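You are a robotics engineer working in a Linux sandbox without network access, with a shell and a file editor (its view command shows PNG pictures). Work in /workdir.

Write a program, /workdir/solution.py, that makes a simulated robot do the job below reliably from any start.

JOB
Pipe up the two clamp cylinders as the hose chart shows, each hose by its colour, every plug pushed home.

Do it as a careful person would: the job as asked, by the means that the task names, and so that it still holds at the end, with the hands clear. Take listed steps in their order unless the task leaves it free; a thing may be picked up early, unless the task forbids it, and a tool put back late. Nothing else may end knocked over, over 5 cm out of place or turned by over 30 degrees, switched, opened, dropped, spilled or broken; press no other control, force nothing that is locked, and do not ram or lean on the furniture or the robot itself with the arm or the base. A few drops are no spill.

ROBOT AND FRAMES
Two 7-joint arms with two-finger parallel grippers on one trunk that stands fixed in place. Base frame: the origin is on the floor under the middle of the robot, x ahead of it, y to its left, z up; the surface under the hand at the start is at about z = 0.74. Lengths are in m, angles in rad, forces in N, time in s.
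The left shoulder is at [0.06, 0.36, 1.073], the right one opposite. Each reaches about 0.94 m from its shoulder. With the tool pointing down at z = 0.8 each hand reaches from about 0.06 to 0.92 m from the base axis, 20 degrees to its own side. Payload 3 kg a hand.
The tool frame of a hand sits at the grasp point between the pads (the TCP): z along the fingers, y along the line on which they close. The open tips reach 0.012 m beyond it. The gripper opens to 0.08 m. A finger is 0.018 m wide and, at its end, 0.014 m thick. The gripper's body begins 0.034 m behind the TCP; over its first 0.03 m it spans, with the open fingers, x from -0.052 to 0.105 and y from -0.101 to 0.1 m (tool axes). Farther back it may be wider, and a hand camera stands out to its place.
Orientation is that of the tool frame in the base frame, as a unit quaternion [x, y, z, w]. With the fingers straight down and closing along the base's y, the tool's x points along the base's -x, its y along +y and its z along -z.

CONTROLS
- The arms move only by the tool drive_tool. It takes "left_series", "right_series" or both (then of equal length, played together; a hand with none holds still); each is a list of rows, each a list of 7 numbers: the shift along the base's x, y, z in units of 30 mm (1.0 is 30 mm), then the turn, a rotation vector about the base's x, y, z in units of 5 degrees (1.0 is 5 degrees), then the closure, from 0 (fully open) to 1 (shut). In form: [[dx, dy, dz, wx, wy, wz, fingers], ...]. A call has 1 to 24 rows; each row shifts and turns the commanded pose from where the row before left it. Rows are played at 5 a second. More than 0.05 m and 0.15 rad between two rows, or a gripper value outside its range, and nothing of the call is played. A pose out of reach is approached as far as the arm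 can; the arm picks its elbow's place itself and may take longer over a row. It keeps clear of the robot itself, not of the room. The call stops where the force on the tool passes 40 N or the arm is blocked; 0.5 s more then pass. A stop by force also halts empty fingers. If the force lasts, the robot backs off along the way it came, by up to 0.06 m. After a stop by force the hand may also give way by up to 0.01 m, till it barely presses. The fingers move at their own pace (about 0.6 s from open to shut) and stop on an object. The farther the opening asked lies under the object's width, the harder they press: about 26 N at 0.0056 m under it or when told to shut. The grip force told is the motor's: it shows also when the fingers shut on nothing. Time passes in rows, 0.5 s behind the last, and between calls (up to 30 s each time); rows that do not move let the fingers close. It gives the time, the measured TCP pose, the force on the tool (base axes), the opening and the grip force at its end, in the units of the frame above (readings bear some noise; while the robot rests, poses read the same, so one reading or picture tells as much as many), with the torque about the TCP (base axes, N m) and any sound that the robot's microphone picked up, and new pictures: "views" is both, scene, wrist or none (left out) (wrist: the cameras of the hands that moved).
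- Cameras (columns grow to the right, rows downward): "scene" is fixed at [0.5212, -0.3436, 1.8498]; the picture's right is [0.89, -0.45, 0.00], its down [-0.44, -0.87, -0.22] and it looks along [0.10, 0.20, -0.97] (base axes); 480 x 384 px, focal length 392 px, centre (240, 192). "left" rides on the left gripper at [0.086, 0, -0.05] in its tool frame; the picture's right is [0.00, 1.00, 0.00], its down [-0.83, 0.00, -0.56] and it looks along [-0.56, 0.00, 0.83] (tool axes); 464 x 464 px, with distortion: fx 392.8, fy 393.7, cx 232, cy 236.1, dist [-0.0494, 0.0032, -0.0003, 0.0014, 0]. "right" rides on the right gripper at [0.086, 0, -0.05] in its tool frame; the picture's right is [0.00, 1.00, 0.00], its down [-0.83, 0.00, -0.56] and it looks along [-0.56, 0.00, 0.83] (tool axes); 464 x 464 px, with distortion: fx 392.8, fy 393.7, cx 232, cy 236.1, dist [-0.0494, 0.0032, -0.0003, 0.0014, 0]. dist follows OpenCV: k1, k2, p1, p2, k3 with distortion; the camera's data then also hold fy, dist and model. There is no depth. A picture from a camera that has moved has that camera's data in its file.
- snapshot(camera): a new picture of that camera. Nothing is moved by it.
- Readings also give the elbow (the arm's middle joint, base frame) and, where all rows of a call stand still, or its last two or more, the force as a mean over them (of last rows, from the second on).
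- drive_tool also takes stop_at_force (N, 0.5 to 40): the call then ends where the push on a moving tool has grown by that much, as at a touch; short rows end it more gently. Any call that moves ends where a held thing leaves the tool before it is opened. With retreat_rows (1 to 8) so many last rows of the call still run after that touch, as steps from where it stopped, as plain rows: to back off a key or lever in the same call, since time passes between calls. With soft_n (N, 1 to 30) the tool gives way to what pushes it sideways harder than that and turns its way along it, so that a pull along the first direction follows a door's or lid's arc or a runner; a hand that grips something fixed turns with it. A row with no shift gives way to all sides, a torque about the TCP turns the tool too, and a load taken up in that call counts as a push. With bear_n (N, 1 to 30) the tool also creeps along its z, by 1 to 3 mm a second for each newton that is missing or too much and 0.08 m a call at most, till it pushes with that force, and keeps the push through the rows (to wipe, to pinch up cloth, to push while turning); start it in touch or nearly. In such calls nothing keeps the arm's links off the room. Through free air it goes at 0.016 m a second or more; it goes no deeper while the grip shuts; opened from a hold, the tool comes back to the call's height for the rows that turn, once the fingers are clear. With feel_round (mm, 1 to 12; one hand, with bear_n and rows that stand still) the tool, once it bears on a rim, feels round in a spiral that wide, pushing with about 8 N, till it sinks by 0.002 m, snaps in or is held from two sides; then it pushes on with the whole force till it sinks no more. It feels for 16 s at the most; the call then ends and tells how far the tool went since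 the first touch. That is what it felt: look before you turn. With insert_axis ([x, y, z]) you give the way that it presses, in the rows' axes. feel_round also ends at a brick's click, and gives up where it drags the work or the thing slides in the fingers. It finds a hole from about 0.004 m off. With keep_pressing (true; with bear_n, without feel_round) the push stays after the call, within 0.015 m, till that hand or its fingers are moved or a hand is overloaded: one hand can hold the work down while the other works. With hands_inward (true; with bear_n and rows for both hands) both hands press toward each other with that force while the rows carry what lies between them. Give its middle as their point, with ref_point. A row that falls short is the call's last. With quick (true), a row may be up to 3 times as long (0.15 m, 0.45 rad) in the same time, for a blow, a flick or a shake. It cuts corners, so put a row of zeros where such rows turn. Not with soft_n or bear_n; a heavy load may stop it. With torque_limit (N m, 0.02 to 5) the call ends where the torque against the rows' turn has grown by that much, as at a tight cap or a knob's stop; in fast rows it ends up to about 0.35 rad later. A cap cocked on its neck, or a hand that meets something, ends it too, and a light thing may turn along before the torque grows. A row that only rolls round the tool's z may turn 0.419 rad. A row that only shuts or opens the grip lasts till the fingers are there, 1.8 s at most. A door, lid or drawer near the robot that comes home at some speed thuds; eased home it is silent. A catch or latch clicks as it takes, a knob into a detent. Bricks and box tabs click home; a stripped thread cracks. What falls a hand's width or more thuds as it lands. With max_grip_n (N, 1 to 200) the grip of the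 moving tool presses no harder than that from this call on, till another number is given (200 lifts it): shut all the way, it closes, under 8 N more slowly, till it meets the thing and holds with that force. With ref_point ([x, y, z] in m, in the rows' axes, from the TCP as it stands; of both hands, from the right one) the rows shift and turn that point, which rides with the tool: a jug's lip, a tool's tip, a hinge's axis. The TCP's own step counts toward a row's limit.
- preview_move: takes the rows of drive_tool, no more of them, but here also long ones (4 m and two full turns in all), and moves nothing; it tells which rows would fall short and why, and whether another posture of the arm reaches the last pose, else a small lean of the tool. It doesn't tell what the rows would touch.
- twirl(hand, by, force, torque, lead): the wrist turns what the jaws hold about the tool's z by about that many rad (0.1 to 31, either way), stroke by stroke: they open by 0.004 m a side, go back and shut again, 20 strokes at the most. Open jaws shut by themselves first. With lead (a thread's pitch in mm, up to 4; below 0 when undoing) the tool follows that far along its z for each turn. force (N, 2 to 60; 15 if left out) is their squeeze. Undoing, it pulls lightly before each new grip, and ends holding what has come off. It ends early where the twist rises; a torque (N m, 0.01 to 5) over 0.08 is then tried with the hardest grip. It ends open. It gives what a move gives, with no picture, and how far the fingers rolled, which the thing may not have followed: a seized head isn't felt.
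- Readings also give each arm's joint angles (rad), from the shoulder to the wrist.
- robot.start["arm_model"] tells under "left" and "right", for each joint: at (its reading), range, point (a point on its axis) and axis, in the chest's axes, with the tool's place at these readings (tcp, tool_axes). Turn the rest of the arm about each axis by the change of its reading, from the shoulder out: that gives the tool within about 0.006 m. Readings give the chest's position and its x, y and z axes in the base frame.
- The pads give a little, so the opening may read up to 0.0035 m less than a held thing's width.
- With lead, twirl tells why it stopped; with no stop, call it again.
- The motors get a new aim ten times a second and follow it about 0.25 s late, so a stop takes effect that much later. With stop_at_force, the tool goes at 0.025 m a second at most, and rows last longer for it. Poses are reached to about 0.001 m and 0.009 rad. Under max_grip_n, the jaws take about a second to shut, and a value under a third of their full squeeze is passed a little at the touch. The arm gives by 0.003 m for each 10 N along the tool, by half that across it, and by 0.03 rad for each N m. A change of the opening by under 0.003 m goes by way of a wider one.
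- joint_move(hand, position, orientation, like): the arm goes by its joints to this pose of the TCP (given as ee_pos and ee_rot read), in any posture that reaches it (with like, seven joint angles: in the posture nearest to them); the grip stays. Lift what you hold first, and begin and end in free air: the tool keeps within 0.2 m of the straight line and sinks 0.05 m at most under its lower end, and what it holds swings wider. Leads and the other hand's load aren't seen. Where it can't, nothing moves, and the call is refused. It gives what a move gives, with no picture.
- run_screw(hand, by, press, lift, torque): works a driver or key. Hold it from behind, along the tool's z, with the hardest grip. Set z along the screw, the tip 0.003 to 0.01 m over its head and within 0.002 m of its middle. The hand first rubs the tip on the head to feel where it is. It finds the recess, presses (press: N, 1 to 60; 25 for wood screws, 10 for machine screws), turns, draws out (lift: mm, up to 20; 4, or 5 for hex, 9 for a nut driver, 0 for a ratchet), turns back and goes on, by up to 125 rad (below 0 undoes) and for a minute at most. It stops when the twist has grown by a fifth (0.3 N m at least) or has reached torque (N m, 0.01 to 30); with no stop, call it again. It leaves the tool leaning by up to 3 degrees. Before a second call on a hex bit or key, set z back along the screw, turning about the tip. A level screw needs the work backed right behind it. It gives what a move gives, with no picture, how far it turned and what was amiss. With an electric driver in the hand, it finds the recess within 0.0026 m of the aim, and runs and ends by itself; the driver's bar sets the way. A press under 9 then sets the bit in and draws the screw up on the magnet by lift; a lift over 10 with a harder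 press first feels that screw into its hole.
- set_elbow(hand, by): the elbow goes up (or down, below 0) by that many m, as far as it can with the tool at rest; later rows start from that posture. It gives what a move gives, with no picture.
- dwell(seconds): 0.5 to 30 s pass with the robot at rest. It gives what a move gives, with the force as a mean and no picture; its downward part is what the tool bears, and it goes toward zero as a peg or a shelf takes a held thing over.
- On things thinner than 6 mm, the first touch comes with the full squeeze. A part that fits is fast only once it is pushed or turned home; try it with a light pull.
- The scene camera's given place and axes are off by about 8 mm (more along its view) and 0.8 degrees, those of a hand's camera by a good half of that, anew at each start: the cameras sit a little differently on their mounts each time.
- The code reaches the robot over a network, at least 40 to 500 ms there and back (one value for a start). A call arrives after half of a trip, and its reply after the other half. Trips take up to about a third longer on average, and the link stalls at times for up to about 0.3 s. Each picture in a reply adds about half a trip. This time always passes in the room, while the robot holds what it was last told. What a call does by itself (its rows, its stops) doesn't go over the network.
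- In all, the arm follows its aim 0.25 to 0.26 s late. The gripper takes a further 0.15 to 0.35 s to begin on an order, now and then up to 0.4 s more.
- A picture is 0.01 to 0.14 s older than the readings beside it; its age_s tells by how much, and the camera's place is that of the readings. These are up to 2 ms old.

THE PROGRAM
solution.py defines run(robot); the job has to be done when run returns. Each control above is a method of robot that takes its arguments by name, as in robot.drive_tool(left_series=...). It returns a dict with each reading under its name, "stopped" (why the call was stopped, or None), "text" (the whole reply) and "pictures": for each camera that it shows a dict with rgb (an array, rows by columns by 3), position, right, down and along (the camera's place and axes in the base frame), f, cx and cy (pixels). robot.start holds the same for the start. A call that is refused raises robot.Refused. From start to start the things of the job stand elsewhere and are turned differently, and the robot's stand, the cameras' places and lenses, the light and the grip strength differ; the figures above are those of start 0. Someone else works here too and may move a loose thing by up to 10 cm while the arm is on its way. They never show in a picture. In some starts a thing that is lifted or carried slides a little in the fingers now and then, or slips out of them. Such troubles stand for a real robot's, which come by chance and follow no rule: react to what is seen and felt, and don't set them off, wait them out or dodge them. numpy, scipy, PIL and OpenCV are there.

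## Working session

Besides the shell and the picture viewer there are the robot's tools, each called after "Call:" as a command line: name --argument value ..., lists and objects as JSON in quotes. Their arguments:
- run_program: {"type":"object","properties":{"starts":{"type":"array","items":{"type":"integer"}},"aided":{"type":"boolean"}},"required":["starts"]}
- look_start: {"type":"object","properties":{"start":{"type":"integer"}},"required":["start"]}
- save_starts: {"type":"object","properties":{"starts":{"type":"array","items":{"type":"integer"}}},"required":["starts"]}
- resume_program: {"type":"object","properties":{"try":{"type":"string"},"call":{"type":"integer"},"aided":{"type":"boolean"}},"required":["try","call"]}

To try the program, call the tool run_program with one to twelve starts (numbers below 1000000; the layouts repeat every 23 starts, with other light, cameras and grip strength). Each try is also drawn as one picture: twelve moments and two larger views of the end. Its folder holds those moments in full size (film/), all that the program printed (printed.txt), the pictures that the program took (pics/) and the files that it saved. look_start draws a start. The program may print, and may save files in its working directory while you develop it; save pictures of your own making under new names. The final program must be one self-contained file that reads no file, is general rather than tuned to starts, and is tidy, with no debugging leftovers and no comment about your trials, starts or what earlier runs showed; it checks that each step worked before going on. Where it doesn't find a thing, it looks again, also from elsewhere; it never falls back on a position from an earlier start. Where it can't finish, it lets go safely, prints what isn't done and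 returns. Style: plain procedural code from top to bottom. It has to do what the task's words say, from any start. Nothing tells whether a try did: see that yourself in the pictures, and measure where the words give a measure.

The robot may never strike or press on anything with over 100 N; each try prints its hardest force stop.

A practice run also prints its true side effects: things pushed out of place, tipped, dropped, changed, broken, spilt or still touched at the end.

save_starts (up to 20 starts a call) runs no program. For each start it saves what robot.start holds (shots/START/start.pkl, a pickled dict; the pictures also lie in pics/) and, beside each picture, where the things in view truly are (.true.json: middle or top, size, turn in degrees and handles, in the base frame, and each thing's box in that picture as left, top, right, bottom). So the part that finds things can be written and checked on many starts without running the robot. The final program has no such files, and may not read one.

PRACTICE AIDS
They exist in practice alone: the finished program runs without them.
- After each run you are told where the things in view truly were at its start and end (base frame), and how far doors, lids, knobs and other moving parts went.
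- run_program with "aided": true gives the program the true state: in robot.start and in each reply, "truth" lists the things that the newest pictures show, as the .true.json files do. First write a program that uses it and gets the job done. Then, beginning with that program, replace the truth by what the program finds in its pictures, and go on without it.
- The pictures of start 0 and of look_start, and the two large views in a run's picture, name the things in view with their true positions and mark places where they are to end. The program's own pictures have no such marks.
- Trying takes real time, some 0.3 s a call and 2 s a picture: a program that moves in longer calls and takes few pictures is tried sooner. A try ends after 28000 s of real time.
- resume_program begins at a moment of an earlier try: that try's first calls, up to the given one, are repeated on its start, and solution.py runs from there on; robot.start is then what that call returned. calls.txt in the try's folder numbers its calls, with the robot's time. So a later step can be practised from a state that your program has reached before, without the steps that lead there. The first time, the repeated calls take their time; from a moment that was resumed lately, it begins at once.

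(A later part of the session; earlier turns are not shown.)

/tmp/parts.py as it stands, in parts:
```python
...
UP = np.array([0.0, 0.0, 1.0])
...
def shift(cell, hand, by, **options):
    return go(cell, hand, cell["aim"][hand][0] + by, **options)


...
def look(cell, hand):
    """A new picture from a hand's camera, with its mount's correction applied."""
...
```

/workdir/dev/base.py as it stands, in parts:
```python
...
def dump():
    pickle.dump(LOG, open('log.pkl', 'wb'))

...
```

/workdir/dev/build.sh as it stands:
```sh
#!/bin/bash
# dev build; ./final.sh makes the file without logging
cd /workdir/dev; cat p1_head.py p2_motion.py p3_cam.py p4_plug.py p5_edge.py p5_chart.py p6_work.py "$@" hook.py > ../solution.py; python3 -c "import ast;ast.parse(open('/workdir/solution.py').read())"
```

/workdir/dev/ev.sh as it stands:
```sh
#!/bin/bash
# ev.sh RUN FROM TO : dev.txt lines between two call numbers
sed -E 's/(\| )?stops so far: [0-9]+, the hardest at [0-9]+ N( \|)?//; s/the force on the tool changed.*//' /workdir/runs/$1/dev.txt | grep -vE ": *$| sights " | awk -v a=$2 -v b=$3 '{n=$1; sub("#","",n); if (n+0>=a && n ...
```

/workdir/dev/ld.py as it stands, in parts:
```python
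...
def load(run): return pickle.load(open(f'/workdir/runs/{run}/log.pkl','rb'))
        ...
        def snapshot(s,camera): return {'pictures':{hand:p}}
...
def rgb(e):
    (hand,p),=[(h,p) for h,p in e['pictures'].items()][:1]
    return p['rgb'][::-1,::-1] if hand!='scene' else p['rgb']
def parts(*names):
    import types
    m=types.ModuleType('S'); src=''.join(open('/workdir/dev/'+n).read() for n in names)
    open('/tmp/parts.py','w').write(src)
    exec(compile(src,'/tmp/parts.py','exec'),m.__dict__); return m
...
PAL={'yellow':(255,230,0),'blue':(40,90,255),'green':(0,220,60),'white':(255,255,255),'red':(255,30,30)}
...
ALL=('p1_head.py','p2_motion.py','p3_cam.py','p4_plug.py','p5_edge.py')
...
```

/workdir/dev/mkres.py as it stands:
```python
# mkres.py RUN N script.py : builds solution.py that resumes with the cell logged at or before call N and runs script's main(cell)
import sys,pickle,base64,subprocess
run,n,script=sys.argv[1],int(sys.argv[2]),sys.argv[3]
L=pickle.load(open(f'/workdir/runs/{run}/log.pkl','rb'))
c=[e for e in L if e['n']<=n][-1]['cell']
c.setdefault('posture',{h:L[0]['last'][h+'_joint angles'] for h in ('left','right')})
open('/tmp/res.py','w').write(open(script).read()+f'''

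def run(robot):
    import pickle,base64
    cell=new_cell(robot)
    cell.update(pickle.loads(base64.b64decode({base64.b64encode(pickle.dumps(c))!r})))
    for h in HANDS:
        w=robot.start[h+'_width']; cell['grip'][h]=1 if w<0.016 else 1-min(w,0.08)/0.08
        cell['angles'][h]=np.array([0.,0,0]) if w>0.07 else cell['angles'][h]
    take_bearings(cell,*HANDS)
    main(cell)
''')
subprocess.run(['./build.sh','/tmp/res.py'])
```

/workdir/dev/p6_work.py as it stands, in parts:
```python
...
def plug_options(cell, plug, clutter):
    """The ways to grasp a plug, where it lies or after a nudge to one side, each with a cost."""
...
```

View /workdir/v/a.png

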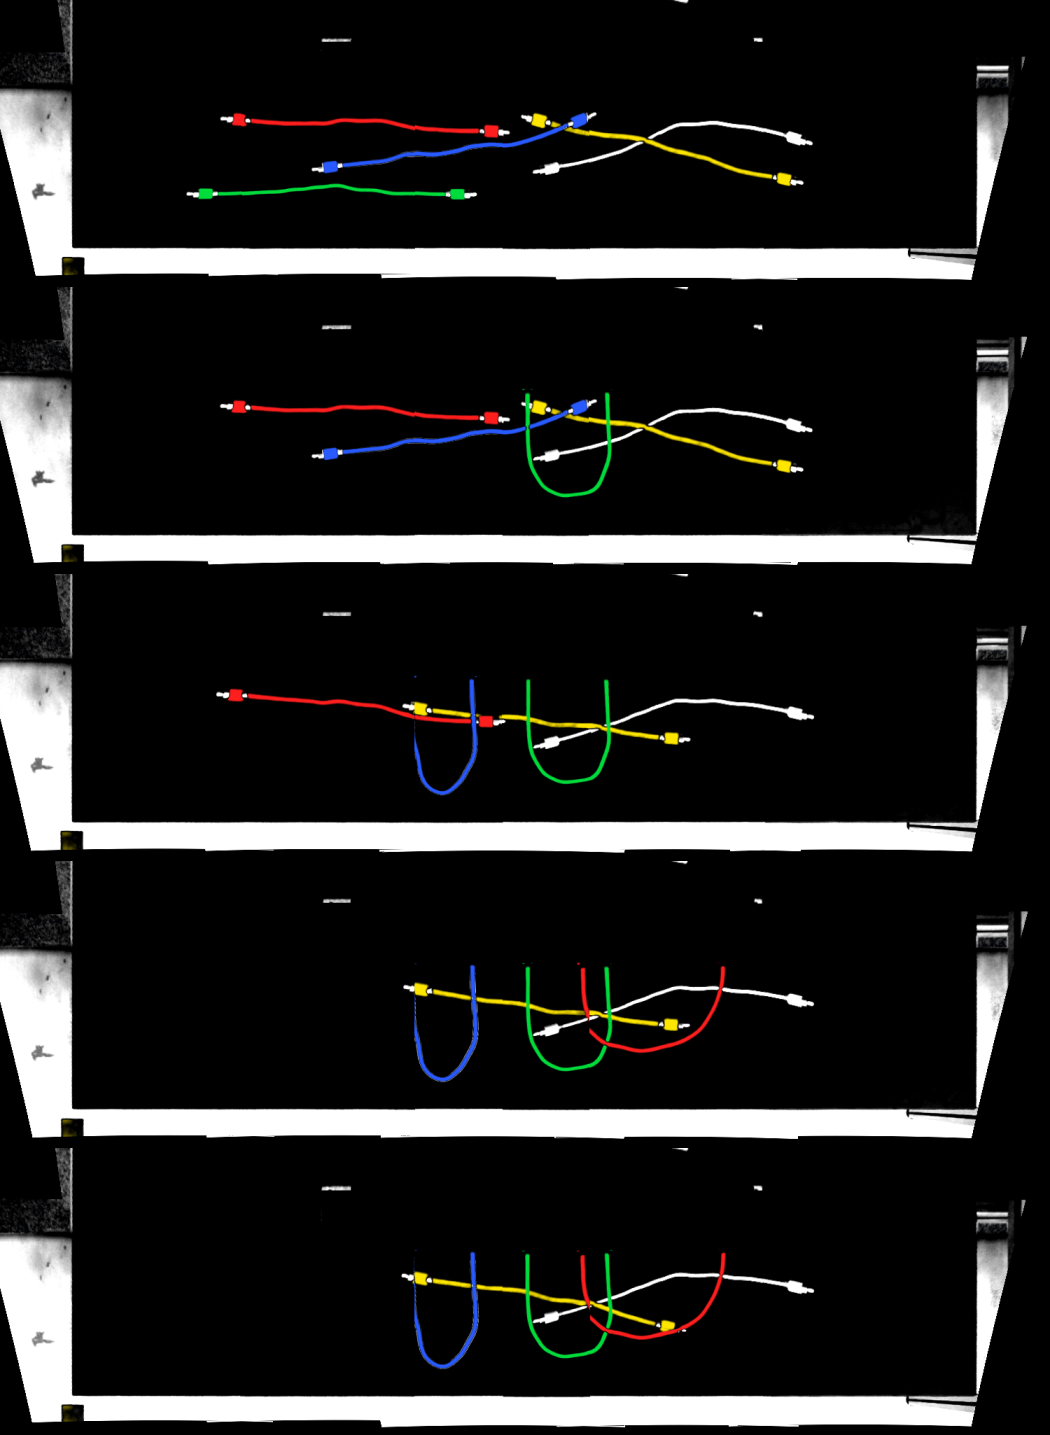

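```bash
cd /workdir/dev && f() { ./ev.sh $1 $2 $3 400 | sed -E "s/, 'far_end.*//; s/choice None//; s/[{}']//g; s/, safe.*colour//" | cut -c1-175; echo; }; f 022_start4608 218 226; f 022_start4608 320 363;  f 022_start4608 600 720 | grep -v NUDGE | head -24; f 021_start2345 185 192; f 021_start2345 335 365 ; f 022_start4611 295 365;  f 022_start4611 575 600
```

```text
#220 t=386.4  hand: right, plug: ([0.7953, -0.4803, 0.7478], [0.5003, -0.8658, 0.0]), push: [0.0, 0.0, -0.0]: white, caught: False
#224 t=395.9 lying right white q=0.42 c=[ 796.8 -481.5  743.8] a=[ 28. -62.   4.]  ERR [ 3.1 -4.9 -3.2] ang [-0. -0.  4.]
#224 t=395.9 FAILED white

#322 t=585.6  hand: right, plug: ([0.8123, -0.4693, 0.7478], [0.5739, -0.8189, 0.0]), push: [0.0, 0.0, -0.0]: white, caught: True
#326 t=595.4 lying right white q=0.43 c=[ 813.3 -469.1  744.4] a=[ 31. -59.   4.]  ERR [ 1.9 -3.4 -2.6] ang [-0.  0.  4.]
#326 t=595.4 FAILED white
#339 t=617.4  hand: right, plug: ([0.8133, -0.4703, 0.7478], [0.5739, -0.8189, 0.0]), push: [0.0164, 0.0115, -0.0]: white, caught: True
#339 t=617.4 NUDGE white [0.8133, -0.4703, 0.7478] [0.0164, 0.0115, -0.0]
#342 t=633.2 touch [0.001, -0.0011, -0.0005]
#357 t=657.2  hand: right, plug: ([0.8303, -0.4573, 0.7478], [0.6431, -0.7658, 0.0]), push: [0.0, 0.0, -0.0]: white, caught: True
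#361 t=670.4 lying right white q=0.52 c=[ 828.8 -455.2  746.2] a=[ 39. -51.   2.]  ERR [ 0.9 -1.1 -0.8] ang [-0. -0.  2.]
#361 t=670.4 FAILED white

#604 t=1176.6 unwind left [0.625, -0.093, -0.848, 2.278, -0.079, 0.932, -0.18]
#606 t=1179.1  hand: right, plug: ([0.7793, -0.4733, 0.7478], [0.423, -0.9061, 0.0]), push: [0.0, 0.0, -0.0]: white, caught: True
#610 t=1192.1 lying right white q=0.49 c=[ 779.  -471.8  745.9] a=[ 26. -64.   2.]  ERR [ 0.1 -1.3 -1.1] ang [-0. -0.  2.]
#610 t=1192.1 FAILED white
#623 t=1214.5  hand: right, plug: ([0.7793, -0.4743, 0.7478], [0.423, -0.9061, 0.0]), push: [0.0181, 0.0085, -0.0]: white, caught: True
#626 t=1225.8 touch [0.0013, -0.0021, -0.0006]
#641 t=1249.3  hand: right, plug: ([0.7973, -0.4643, 0.7478], [0.5739, -0.8189, 0.0]), push: [0.0, 0.0, -0.0]: white, caught: True
#645 t=1259.3 lying right white q=0.43 c=[ 798.1 -464.2  744.4] a=[ 30. -59.   3.]  ERR [ 1.7 -3.5 -2.6] ang [-0. -0.  3.]
#645 t=1259.3 FAILED white
#658 t=1283.0  hand: right, plug: ([0.7973, -0.4643, 0.7478], [0.5739, -0.8189, 0.0]), push: [-0.0164, -0.0115, 0.0]: white, caught: True
#661 t=1294.9 touch [-0.001, -0.0021, 0.0002]
#676 t=1318.4  hand: right, plug: ([0.7763, -0.4753, 0.7478], [0.423, -0.9061, 0.0]), push: [-0.0181, -0.0085, 0.0]: white, caught: True
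#679 t=1332.8 touch [-0.0008, -0.0013, 0.0001]
#694 t=1356.7  hand: right, plug: ([0.7543, -0.4833, 0.7478], [0.3424, -0.9396, 0.0]), push: [0.0, 0.0, -0.0]: white, caught: True
#698 t=1366.8 lying right white q=0.47 c=[ 754.5 -480.9  745.7] a=[ 18. -72.   2.]  ERR [ 1.  -2.6 -1.3] ang [-0. -0.  2.]
#702 t=1373.3 touch [-0.0003, -0.0001, 0.0001]
#719 t=1416.9 bent 0.035100001841783524
#719 t=1416.9 hanging left white q=0.53 c=[ 641.7 -102.3  843. ] a=[  1.  -0. -89.]  ERR [-0.4  0.9 -1. ] ang [ 1. -3. -0.]

#189 t=321.0  hand: right, plug: ([0.7516, -0.4541, 0.7476], [0.1726, -0.985, 0.0]), push: [0.0, 0.0, -0.0]: white, caught: True
#191 t=329.4 FAILED white

#337 t=595.9  hand: right, plug: ([0.7516, -0.4541, 0.7476], [0.1726, -0.985, 0.0]), push: [-0.0197, -0.0035, 0.0]: white, caught: True
#337 t=595.9 NUDGE white [0.7516, -0.4541, 0.7476] [-0.0197, -0.0035, 0.0]
#340 t=606.4 touch [0.001, 0.0001, -0.0002]
#355 t=630.0  hand: right, plug: ([0.7296, -0.4541, 0.7476], [-0.0011, -1.0, 0.0]), push: [0.0, -0.0, 0.0]: white, caught: True
#359 t=640.0 lying right white q=0.49 c=[ 729.4 -453.2  746.4] a=[ -1. -89.  -0.]
#364 t=647.0 touch [0.0003, -0.0001, 0.0]

#295 t=534.8 FAILED yellow
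#311 t=559.7  hand: right, plug: ([0.6744, -0.0585, 0.748], [0.867, -0.4983, 0.0]), push: [0.0, 0.0, -0.0]: yellow, caught: True
#315 t=572.8 lying right yellow q=0.59 c=[673.2 -57.4 747. ] a=[ 64. -26.  -0.]  ERR [ 0.6 -0.6 -0. ] ang [ 0.  0. -0.]
#320 t=580.5 touch [0.0003, 0.0008, 0.0032]
#320 t=580.5 FAILED yellow
#333 t=601.2  hand: right, plug: ([0.6774, -0.0564, 0.748], [0.9071, -0.4208, 0.0]), push: [0.0, 0.0, -0.0]: yellow, caught: True
#337 t=614.7 lying right yellow q=0.58 c=[675.4 -56.5 747.4] a=[ 67. -23.  -0.]  ERR [ 0.1 -0.3  0.4] ang [-1. -1. -0.]
#342 t=622.5 touch [0.0007, -0.0004, 0.0033]
#342 t=622.5 FAILED yellow
#355 t=645.9  hand: right, plug: ([0.6784, -0.0554, 0.748], [0.9071, -0.4208, 0.0]), push: [0.0, 0.0, -0.0]: yellow, caught: True
#359 t=656.8 lying right yellow q=0.57 c=[675.9 -54.9 747.8] a=[ 69. -21.  -2.]  ERR [-0.4  0.4  0.8] ang [-0. -1. -2.]
#362 t=661.7 touch [0.0006, -0.0004, 0.0026]
#362 t=661.7 FAILED yellow

#579 t=1099.8  hand: right, plug: ([0.6814, -0.0574, 0.748], [0.9404, -0.3402, 0.0]), push: [0.0, 0.0, -0.0]: yellow, caught: True
#581 t=1107.1 FAILED yellow
#594 t=1127.4  hand: right, plug: ([0.6814, -0.0574, 0.748], [0.9404, -0.3402, 0.0]), push: [0.0, 0.0, -0.0]: yellow, caught: True
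#596 t=1134.7 FAILED yellow
```

```bash
cd /workdir/dev && sed -n '350,358p' ../runs/021_start2341/calls.txt | cut -c1-260; echo; sed -n '566,577p' ../runs/022_start4600/calls.txt | cut -c1-200; ./ev.sh 022_start4600 560 580 200;  ./ev.sh 022_start4600 660 695 200
cat > /tmp/s.py <<'E'
def main(cell):
    r=cell['robot']; hand='right'
    for k in range(8):
        look(cell,hand); r.snapshot(camera='scene') if k%2==0 else None
        shift(cell,hand,0.02*UP,speed=0.05)
        print(k,np.round(cell['reply']['right_ee_pos'],3),cell['reply']['right_force'])
E
python3 mkres.py 021_start2341 355 /tmp/s.py
```

```text
350 612.0 s preview_move
351 615.0 s drive_tool
352 617.0 s drive_tool
353 618.9 s drive_tool
354 622.3 s drive_tool
355 623.1 s drive_tool
356 627.0 s drive_tool
357 628.4 s drive_tool
358 631.6 s drive_tool

566 966.2 s snapshot
567 969.0 s drive_tool
568 969.9 s drive_tool
569 970.6 s drive_tool
570 971.8 s drive_tool
571 973.5 s drive_tool
572 974.6 s drive_tool
573 975.8 s drive_tool
574 975.9 s preview_move
575 979.0 s drive_tool
576 979.1 s snapshot
577 981.3 s drive_tool
#562 t=953.9 choice None {'hand': 'right', 'plug': ([0.6105, -0.1885, 0.7474], [0.4208, -0.9072, 0.0]), 'push': [0.0, 0.0, -0.0], 'safe': False, 'cost': -7.156, 'colour': 'blue', 'caught': True, 'far_
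#566 t=966.2 lying right blue q=0.54 c=[ 610.6 -190.8  749.6] a=[ 25. -63.   8.]  ERR [-1.7  7.2 -1.8] ang [  28. -108.    1.]
#571 t=973.5 touch [0.001, 0.0003, 0.0002]
   #575 t=979.0 drive_tool: heard: pop
#575 t=979.0 port 1 0
#576 t=979.0 believed right blue q=0.45 c=[-1.8 -0.   7.8] a=[-72.  -0.  18.]  ERR [ 8.8 -0.2 -1.7] ang [-109.    3.   34.]
#576 t=979.0 held right blue q=0.45 c=[-4.4  0.8  7.9] a=[-76.   0.  14.]  ERR [ 6.3  0.6 -1.6] ang [-111.    3.   30.]
   #580 t=986.6 drive_tool: the right tool went since the first touch: [0.0063, -0.0003, -0.0006] | heard: snap | stopped in row 10 (right hand): it sank and bears again, or is held from two sides; th
#580 t=986.6 pushed 5 [-0.0183, 0.0701, -0.0004]
#666 t=1135.1 choice None {'hand': 'right', 'plug': ([0.7064, -0.1967, 0.7474], [1.0, -0.002, 0.0]), 'push': [0.0, 0.0, -0.0], 'safe': False, 'cost': -6.684, 'colour': 'white', 'caught': True, 'far_en
#670 t=1143.5 lying right white q=0.53 c=[ 704.8 -197.2  748.4] a=[89.  0. -1.]  ERR [-2.2  1.   1.4] ang [ 0. -2. -1.]
#675 t=1149.5 touch [0.0004, -0.0002, 0.001]
#676 t=1150.7 FAILED white
   #677 t=1153.2 drive_tool: heard: pop | stopped in row 10 (right hand): the held thing left the tool; the commanded pose is now the measured one
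#692 t=1173.4 EMPTY AGAIN HEEL A
#693 t=1173.4 choice None {'hand': 'right', 'plug': ([0.6763, -0.2477, 0.7474], [0.9054, -0.4245, 0.0]), 'push': [0.0, 0.0, -0.0], 'safe': False, 'cost': -9.484, 'colour': 'white', 'caught': True, 'fa
```

Call:
resume_program --try "021_start2341" --call 355 --aided true

```text
start 2341: the program ran to its end; ended at 653 s after 20 calls; force stops 0; side effects: none; picture: runs/023_start2341/film.png
truly, at the start (base frame, m): blue hose middle [0.693, 0.068, 0.744]; blue plug middle [0.666, 0.252, 0.747], turned 8.0 degrees; blue plug middle [0.735, -0.112, 0.747], turned -157.0 degrees; yellow hose middle [0.694, -0.227, 0.744]; yellow plug middle [0.735, -0.046, 0.747], turned -12.0 degrees; yellow plug middle [0.648, -0.406, 0.747], turned 168.0 degrees; green hose middle [0.633, 0.246, 0.743]; green plug middle [0.628, 0.431, 0.747], turned 0.0 degrees; green plug middle [0.627, 0.061, 0.747], turned 180.0 degrees; white hose middle [0.71, -0.241, 0.743]; white plug middle [0.664, -0.064, 0.747], turned 12.0 degrees; white plug middle [0.707, -0.42, 0.747], turned 162.0 degrees; red hose middle [0.73, 0.198, 0.743]; red plug middle [0.735, 0.383, 0.747], turned -3.0 degrees; red plug middle [0.717, 0.013, 0.747], turned 178.0 degrees
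truly, at the end (base frame, m): blue hose middle [0.658, 0.124, 0.757]; blue plug middle [0.752, 0.118, 0.786], turned -90.0 degrees; blue plug middle [0.734, 0.182, 0.75], turned -39.0 degrees; yellow hose middle [0.685, -0.032, 0.744]; yellow plug middle [0.711, 0.15, 0.747], turned -13.0 degrees; yellow plug middle [0.618, -0.2, 0.747], turned 149.0 degrees; green hose middle [0.66, -0.094, 0.76]; green plug middle [0.752, -0.03, 0.784], turned -90.0 degrees; green plug middle [0.752, -0.158, 0.785], turned -90.0 degrees; white hose middle [0.688, -0.238, 0.743]; white plug middle [0.663, -0.057, 0.747], turned 18.0 degrees; white plug middle [0.703, -0.421, 0.747], turned -166.0 degrees; red hose middle [0.647, -0.192, 0.754]; red plug middle [0.751, -0.1, 0.785], turned -90.0 degrees; red plug middle [0.706, -0.321, 0.747], turned -119.0 degrees; hose chart middle [1.04, -0.075, 0.873], turned -101.0 degrees
0 [ 0.622 -0.226  0.776] [1.1, -0.3, -0.2]
1 [ 0.621 -0.226  0.796] [-0.7, -0.3, 0.0]
2 [ 0.621 -0.227  0.815] [-0.3, -0.3, -0.4]
3 [ 0.622 -0.226  0.835] [0.4, -0.4, -0.2]
4 [ 0.622 -0.227  0.855] [0.0, -0.2, -0.8]
5 [ 0.622 -0.227  0.875] [-0.9, 1.0, -0.3]
6 [ 0.622 -0.226  0.895] [1.0, -0.9, 1.3]
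7 [ 0.621 -0.226  0.916] [-0.3, -0.6, -0.2]
real s 25 pics 12
```

```bash
cd /workdir/dev && cat ../runs/023_start2341/dev.txt | cut -c1-200; python3 - <<'E'
from ld import *
L=load('023_start2341')
ims=[cv2.resize(rgb(e),(464,464)) for e in L if 'scene' not in e['pictures']][:6]
cv2.imwrite('/workdir/v/a.png',np.vstack([np.hstack(ims[:3]),np.hstack(ims[3:])])[...,::-1])
E
```

```text
(no output)
```

View /workdir/v/a.png

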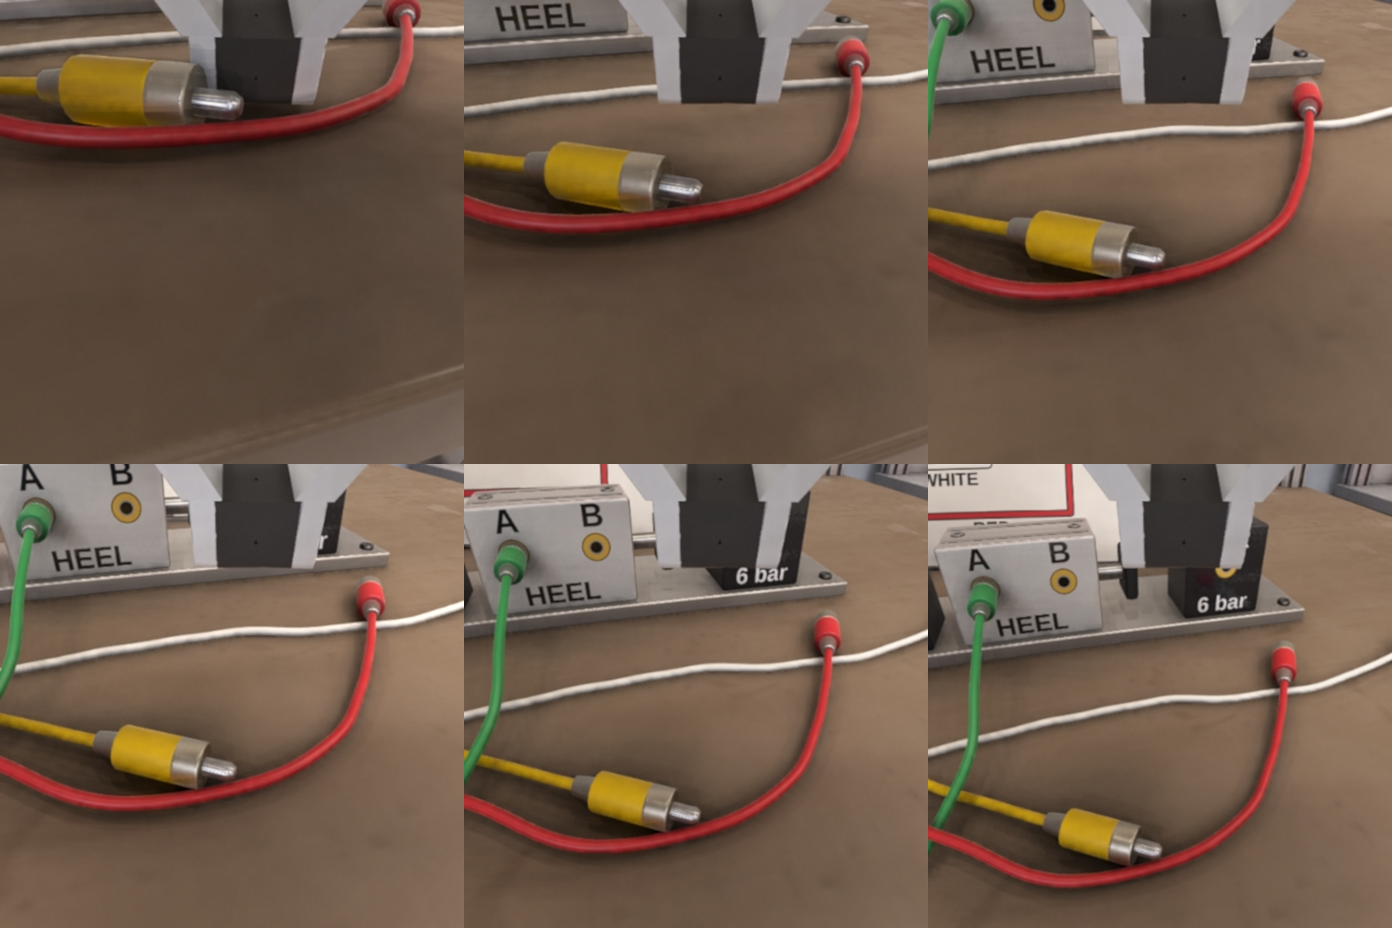

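```bash
cd /workdir/dev; ls ../shots/3 ../shots/3/pics; python3 - <<'E'
from ld import *
import json
pan=pickle.load(open('panels.pkl','rb')); print(type(pan), (list(pan.items())[:3] if isinstance(pan,dict) else pan[:3]))
s=pickle.load(open('../shots/3/start.pkl','rb')); print(s.keys())
t=json.load(open(glob.glob('../shots/3/pics/*scene.true.json')[0])); print(str(t)[:900])
E
```

```text
../shots/3:
pics
start.pkl

../shots/3/pics:
000_left.json
000_left.png
000_left.true.json
000_right.json
000_right.png
000_right.true.json
000_scene.json
000_scene.png
000_scene.true.json
<class 'dict'> [(0, (np.float64(8.613205431007156), array([ 0.76206542, -0.07992422]), np.float64(-0.008726646259971648))), (1, (np.float64(7.784354299497981), array([0.76556712, 0.06969461]), np.float64(0.017453292519943295))), (2, (np.float64(6.02563785686577), array([ 0.76673928, -0.03034647]), np.float64(0.008726646259971648)))]
dict_keys(['stopped', 'text', 'time', 'left_ee_pos', 'left_ee_rot', 'left_force', 'left_ft_torque', 'left_width', 'left_grip_force', 'left_joint angles', 'left_elbow', 'right_ee_pos', 'right_ee_rot', 'right_force', 'right_ft_torque', 'right_width', 'right_grip_force', 'right_joint angles', 'right_elbow', 'chest position', 'chest axes', 'pictures', 'arm_model'])
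{'time_s': 0.0, 'things': [{'name': 'blue hose', 'centre': [0.648, 0.202, 0.743], 'corners': [[0.641, 0.367, 0.747], [0.641, 0.367, 0.747], [0.645, 0.037, 0.747], [0.645, 0.037, 0.747]], 'top_z': 0.747, 'box': [124, 158, 220, 215]}, {'name': 'blue plug', 'centre': [0.641, 0.388, 0.747], 'size': [0.014, 0.014, 0.045], 'yaw': 1.0, 'tilt': 90, 'foot_top_z': [0.739, 0.755], 'box': [112, 150, 125, 159]}, {'name': 'blue plug', 'centre': [0.645, 0.017, 0.747], 'size': [0.014, 0.014, 0.045], 'yaw': -179.0, 'tilt': 90, 'foot_top_z': [0.739, 0.755], 'box': [219, 214, 234, 224]}, {'name': 'yellow hose', 'centre': [0.689, -0.285, 0.743], 'corners': [[0.725, -0.125, 0.747], [0.636, -0.441, 0.747], [0.636, -0.441, 0.747], [0.725, -0.125, 0.747]], 'top_z': 0.747, 'box': [286, 222, 372, 311]}, {'name': 'yellow plug', 'centre': [0.728, -0.105, 0.747], 'size': [0.014, 0.014, 0.045], 'yaw': -8.0, 'tilt': 9
```

```bash
cd /workdir/dev && cat > t16.py <<'E'
# layout table: plug places per hose, and the rail's y
from ld import *
import json
pan=pickle.load(open('panels.pkl','rb'))
H=[]
for s in range(23):
    T=[]
    for f in glob.glob(f'../shots/{s}/pics/*.true.json'):
        for t in json.load(open(f))['things']:
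            if t['name'].endswith('plug') and not any(u['name']==t['name'] and np.allclose(u['centre'],t['centre']) for u in T): T.append(t)
    row=[]
    for c in PAL:
        P=sorted([t for t in T if t['name']==c+' plug'],key=lambda t:-abs(t['centre'][1]))
        if len(P)==2:
            a,b=(np.array(p['centre'][:2]) for p in P); H.append((s,c,a,b,P[0]['yaw'],P[1]['yaw']))
            row.append('%s %.2f,%+.2f %.2f,%+.2f'%(c[0],*a,*b))
        else: row.append(c[0]+' ?'+' '*19)
    print('%2d %+.2f | '%(s,pan[s][1][1])+' | '.join(row))
pickle.dump(H,open('hoses.pkl','wb'))
E
python3 t16.py
```

```text
 0 -0.08 | y 0.65,-0.57 0.73,-0.20 | b 0.89,+0.24 0.65,-0.01 | g 0.61,+0.39 0.59,+0.02 | w 0.67,-0.36 0.63,+0.00 | r 0.66,+0.37 0.71,+0.01
 1 +0.07 | y 0.62,-0.32 0.58,+0.04 | b 0.66,+0.53 0.63,+0.16 | g 0.63,+0.38 0.64,+0.01 | w 0.73,-0.39 0.68,-0.02 | r 0.71,+0.46 0.67,+0.09
 2 -0.03 | y 0.63,-0.46 0.65,-0.09 | b 0.75,+0.35 0.64,+0.00 | g 0.66,+0.41 0.60,+0.04 | w 0.72,-0.37 0.59,-0.02 | r 0.69,+0.31 0.70,-0.06
 3 -0.03 | y 0.63,-0.46 0.73,-0.10 | b 0.64,+0.39 0.65,+0.02 | g 0.59,+0.38 0.59,+0.01 | w 0.69,-0.47 0.66,-0.11 | r 0.63,+0.28 0.60,-0.09
 4 +0.07 | y ?                    | b 0.69,+0.56 0.73,+0.19 | g 0.62,+0.54 0.62,+0.17 | w ?                    | r 0.70,+0.42 0.70,+0.06
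 5 +0.01 | y ?                    | b 0.66,+0.45 0.67,+0.07 | g 0.58,+0.37 0.60,-0.00 | w ?                    | r 0.62,+0.43 0.63,+0.06
 6 -0.03 | y 0.63,-0.48 0.59,-0.11 | b 0.74,+0.39 0.66,+0.03 | g 0.64,+0.42 0.62,+0.05 | w 0.75,-0.50 0.68,-0.13 | r 0.69,+0.34 0.72,-0.03
 7 -0.03 | y 0.58,-0.46 0.62,-0.10 | b 0.67,+0.40 0.65,+0.03 | g 0.59,+0.36 0.60,-0.01 | w 0.72,-0.46 0.69,-0.09 | r 0.70,+0.38 0.72,+0.01
 8 -0.03 | y 0.70,-0.46 0.74,-0.09 | b 0.77,+0.45 0.68,+0.10 | g 0.58,+0.36 0.63,-0.01 | w 0.80,-0.48 0.68,-0.13 | r 0.73,+0.40 0.70,+0.03
 9 -0.03 | y 0.71,-0.45 0.72,-0.08 | b 0.79,+0.38 0.56,+0.13 | g 0.70,+0.45 0.58,+0.10 | w 0.70,-0.37 0.60,-0.01 | r 0.83,+0.24 0.66,-0.03
10 +0.06 | y ?                    | b 0.65,+0.51 0.65,+0.14 | g 0.69,+0.56 0.61,+0.20 | w 0.74,-0.27 0.61,+0.08 | r 0.77,+0.48 0.73,+0.11
11 -0.02 | y 0.59,-0.46 0.57,-0.09 | b 0.78,+0.44 0.65,+0.12 | g 0.62,+0.44 0.61,+0.07 | w 0.64,-0.40 0.62,-0.03 | r 0.64,+0.37 0.69,+0.00
12 -0.03 | y 0.60,-0.45 0.65,-0.08 | b 0.57,+0.25 0.58,-0.12 | g 0.66,+0.43 0.60,+0.07 | w 0.66,-0.39 0.60,-0.03 | r 0.71,+0.37 0.69,+0.00
13 -0.09 | y 0.70,-0.44 0.66,-0.07 | b 0.78,+0.34 0.65,-0.01 | g 0.58,+0.32 0.58,-0.05 | w 0.64,-0.48 0.62,-0.12 | r 0.68,+0.37 0.71,+0.00
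14 -0.03 | y 0.58,-0.44 0.59,-0.07 | b 0.66,+0.41 0.67,+0.04 | g 0.58,+0.37 0.62,+0.00 | w 0.78,-0.49 0.67,-0.14 | r 0.71,+0.42 0.70,+0.05
15 -0.03 | y 0.64,-0.45 0.61,-0.08 | b 0.69,+0.44 0.73,+0.08 | g 0.60,+0.36 0.63,-0.01 | w 0.69,-0.49 0.70,-0.12 | r 0.72,+0.38 0.71,+0.01
16 -0.04 | y 0.58,-0.38 0.65,-0.02 | b 0.76,+0.42 0.66,+0.06 | g 0.59,+0.35 0.61,-0.02 | w 0.77,-0.49 0.69,-0.13 | r 0.69,+0.43 0.70,+0.06
17 -0.03 | y 0.73,-0.44 0.71,-0.07 | b 0.65,+0.42 0.64,+0.05 | g 0.60,+0.44 0.61,+0.07 | w 0.65,-0.38 0.59,-0.02 | r 0.71,+0.25 0.64,-0.11
18 -0.03 | y 0.65,-0.41 0.73,-0.05 | b 0.67,+0.25 0.73,-0.11 | g 0.63,+0.43 0.63,+0.06 | w 0.71,-0.42 0.66,-0.06 | r 0.73,+0.38 0.72,+0.01
19 -0.03 | y 0.64,-0.52 0.73,-0.16 | b 0.64,+0.39 0.64,+0.01 | g 0.58,+0.31 0.61,-0.06 | w 0.59,-0.45 0.69,-0.09 | r 0.77,+0.41 0.69,+0.05
20 +0.02 | y 0.77,-0.46 0.72,-0.09 | b 0.64,+0.44 0.65,+0.07 | g 0.58,+0.48 0.58,+0.11 | w 0.72,-0.37 0.70,-0.00 | r 0.72,+0.34 0.65,-0.02
21 -0.04 | y ?                    | b 0.66,+0.41 0.67,+0.04 | g 0.60,+0.42 0.61,+0.05 | w 0.69,-0.47 0.70,-0.10 | r 0.72,+0.34 0.63,-0.02
22 -0.03 | y 0.65,-0.50 0.64,-0.13 | b 0.65,+0.36 0.67,-0.01 | g 0.59,+0.35 0.63,-0.01 | w 0.75,-0.46 0.71,-0.09 | r 0.74,+0.40 0.73,+0.03
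```

```bash
cd /workdir/dev && cat > t17.py <<'E'
# Monte Carlo: how often has a hose no option at all (geometry only)?
from ld import *
S=parts(*ALL,'p6_work.py')
H=pickle.load(open('hoses.pkl','rb')); pan=pickle.load(open('panels.pkl','rb'))
cell={'rail':np.array([0.7654,0,0.784,0.]),'home':set(),'tried':[]}
rel=[(np.array([(a+b)[0]/2,(a+b)[1]/2-pan[s][1][1]]),np.arctan2((a-b)[0],abs((a-b)[1]))) for s,c,a,b,_,_ in H if np.linalg.norm(a-b)>0.35]
rng=np.random.default_rng(0); bad=[];n=0;nud=0;inner=0
for i in range(int(sys.argv[1])):
    x=rel[rng.integers(len(rel))][0][0]+rng.normal(0,.008); y=rel[rng.integers(len(rel))][0][1]+rng.normal(0,.015); t=rel[rng.integers(len(rel))][1]+rng.normal(0,.03)
    d=np.array([np.sin(t),np.sign(y)*np.cos(t),0]); c=np.array([x,y,0.747])
    P=[(c+0.18*d,d),(c-0.18*d,-d)]
    q=[c+s*d for s in np.linspace(-.21,.21,22)]
    if any(p[0]>0.745 and -0.35<p[1]<0.3 for p in q): continue
    n+=1
    o=[S.plug_options(cell,p,np.zeros((0,3))) for p in P]
    if not o[0] and not o[1]: bad.append((P[0][0][:2].round(3).tolist(),P[1][0][:2].round(3).tolist()))
    elif not o[0]: inner+=1
    elif all(w['push'].any() for w in o[0]): nud+=1
print(n,'none',len(bad),'inner only',inner,'outer needs nudge',nud); print(bad[:20])
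E
time python3 t17.py 2500
```

```text
2285 none 16 inner only 34 outer needs nudge 77
[([0.722, -0.351], [0.727, 0.009]), ([0.746, -0.385], [0.715, -0.026]), ([0.729, 0.278], [0.733, -0.082]), ([0.734, 0.269], [0.736, -0.091]), ([0.735, 0.349], [0.742, -0.011]), ([0.739, -0.34], [0.72, 0.019]), ([0.721, -0.343], [0.738, 0.017]), ([0.739, -0.343], [0.732, 0.017]), ([0.719, 0.282], [0.737, -0.077]), ([0.74, -0.328], [0.744, 0.032]), ([0.721, -0.35], [0.718, 0.01]), ([0.729, 0.281], [0.735, -0.079]), ([0.743, -0.335], [0.726, 0.025]), ([0.737, -0.331], [0.729, 0.029]), ([0.74, -0.392], [0.737, -0.032]), ([0.74, -0.359], [0.735, 0.001])]
real	1m33.930s
user	1m31.972s
sys	0m0.133s
```

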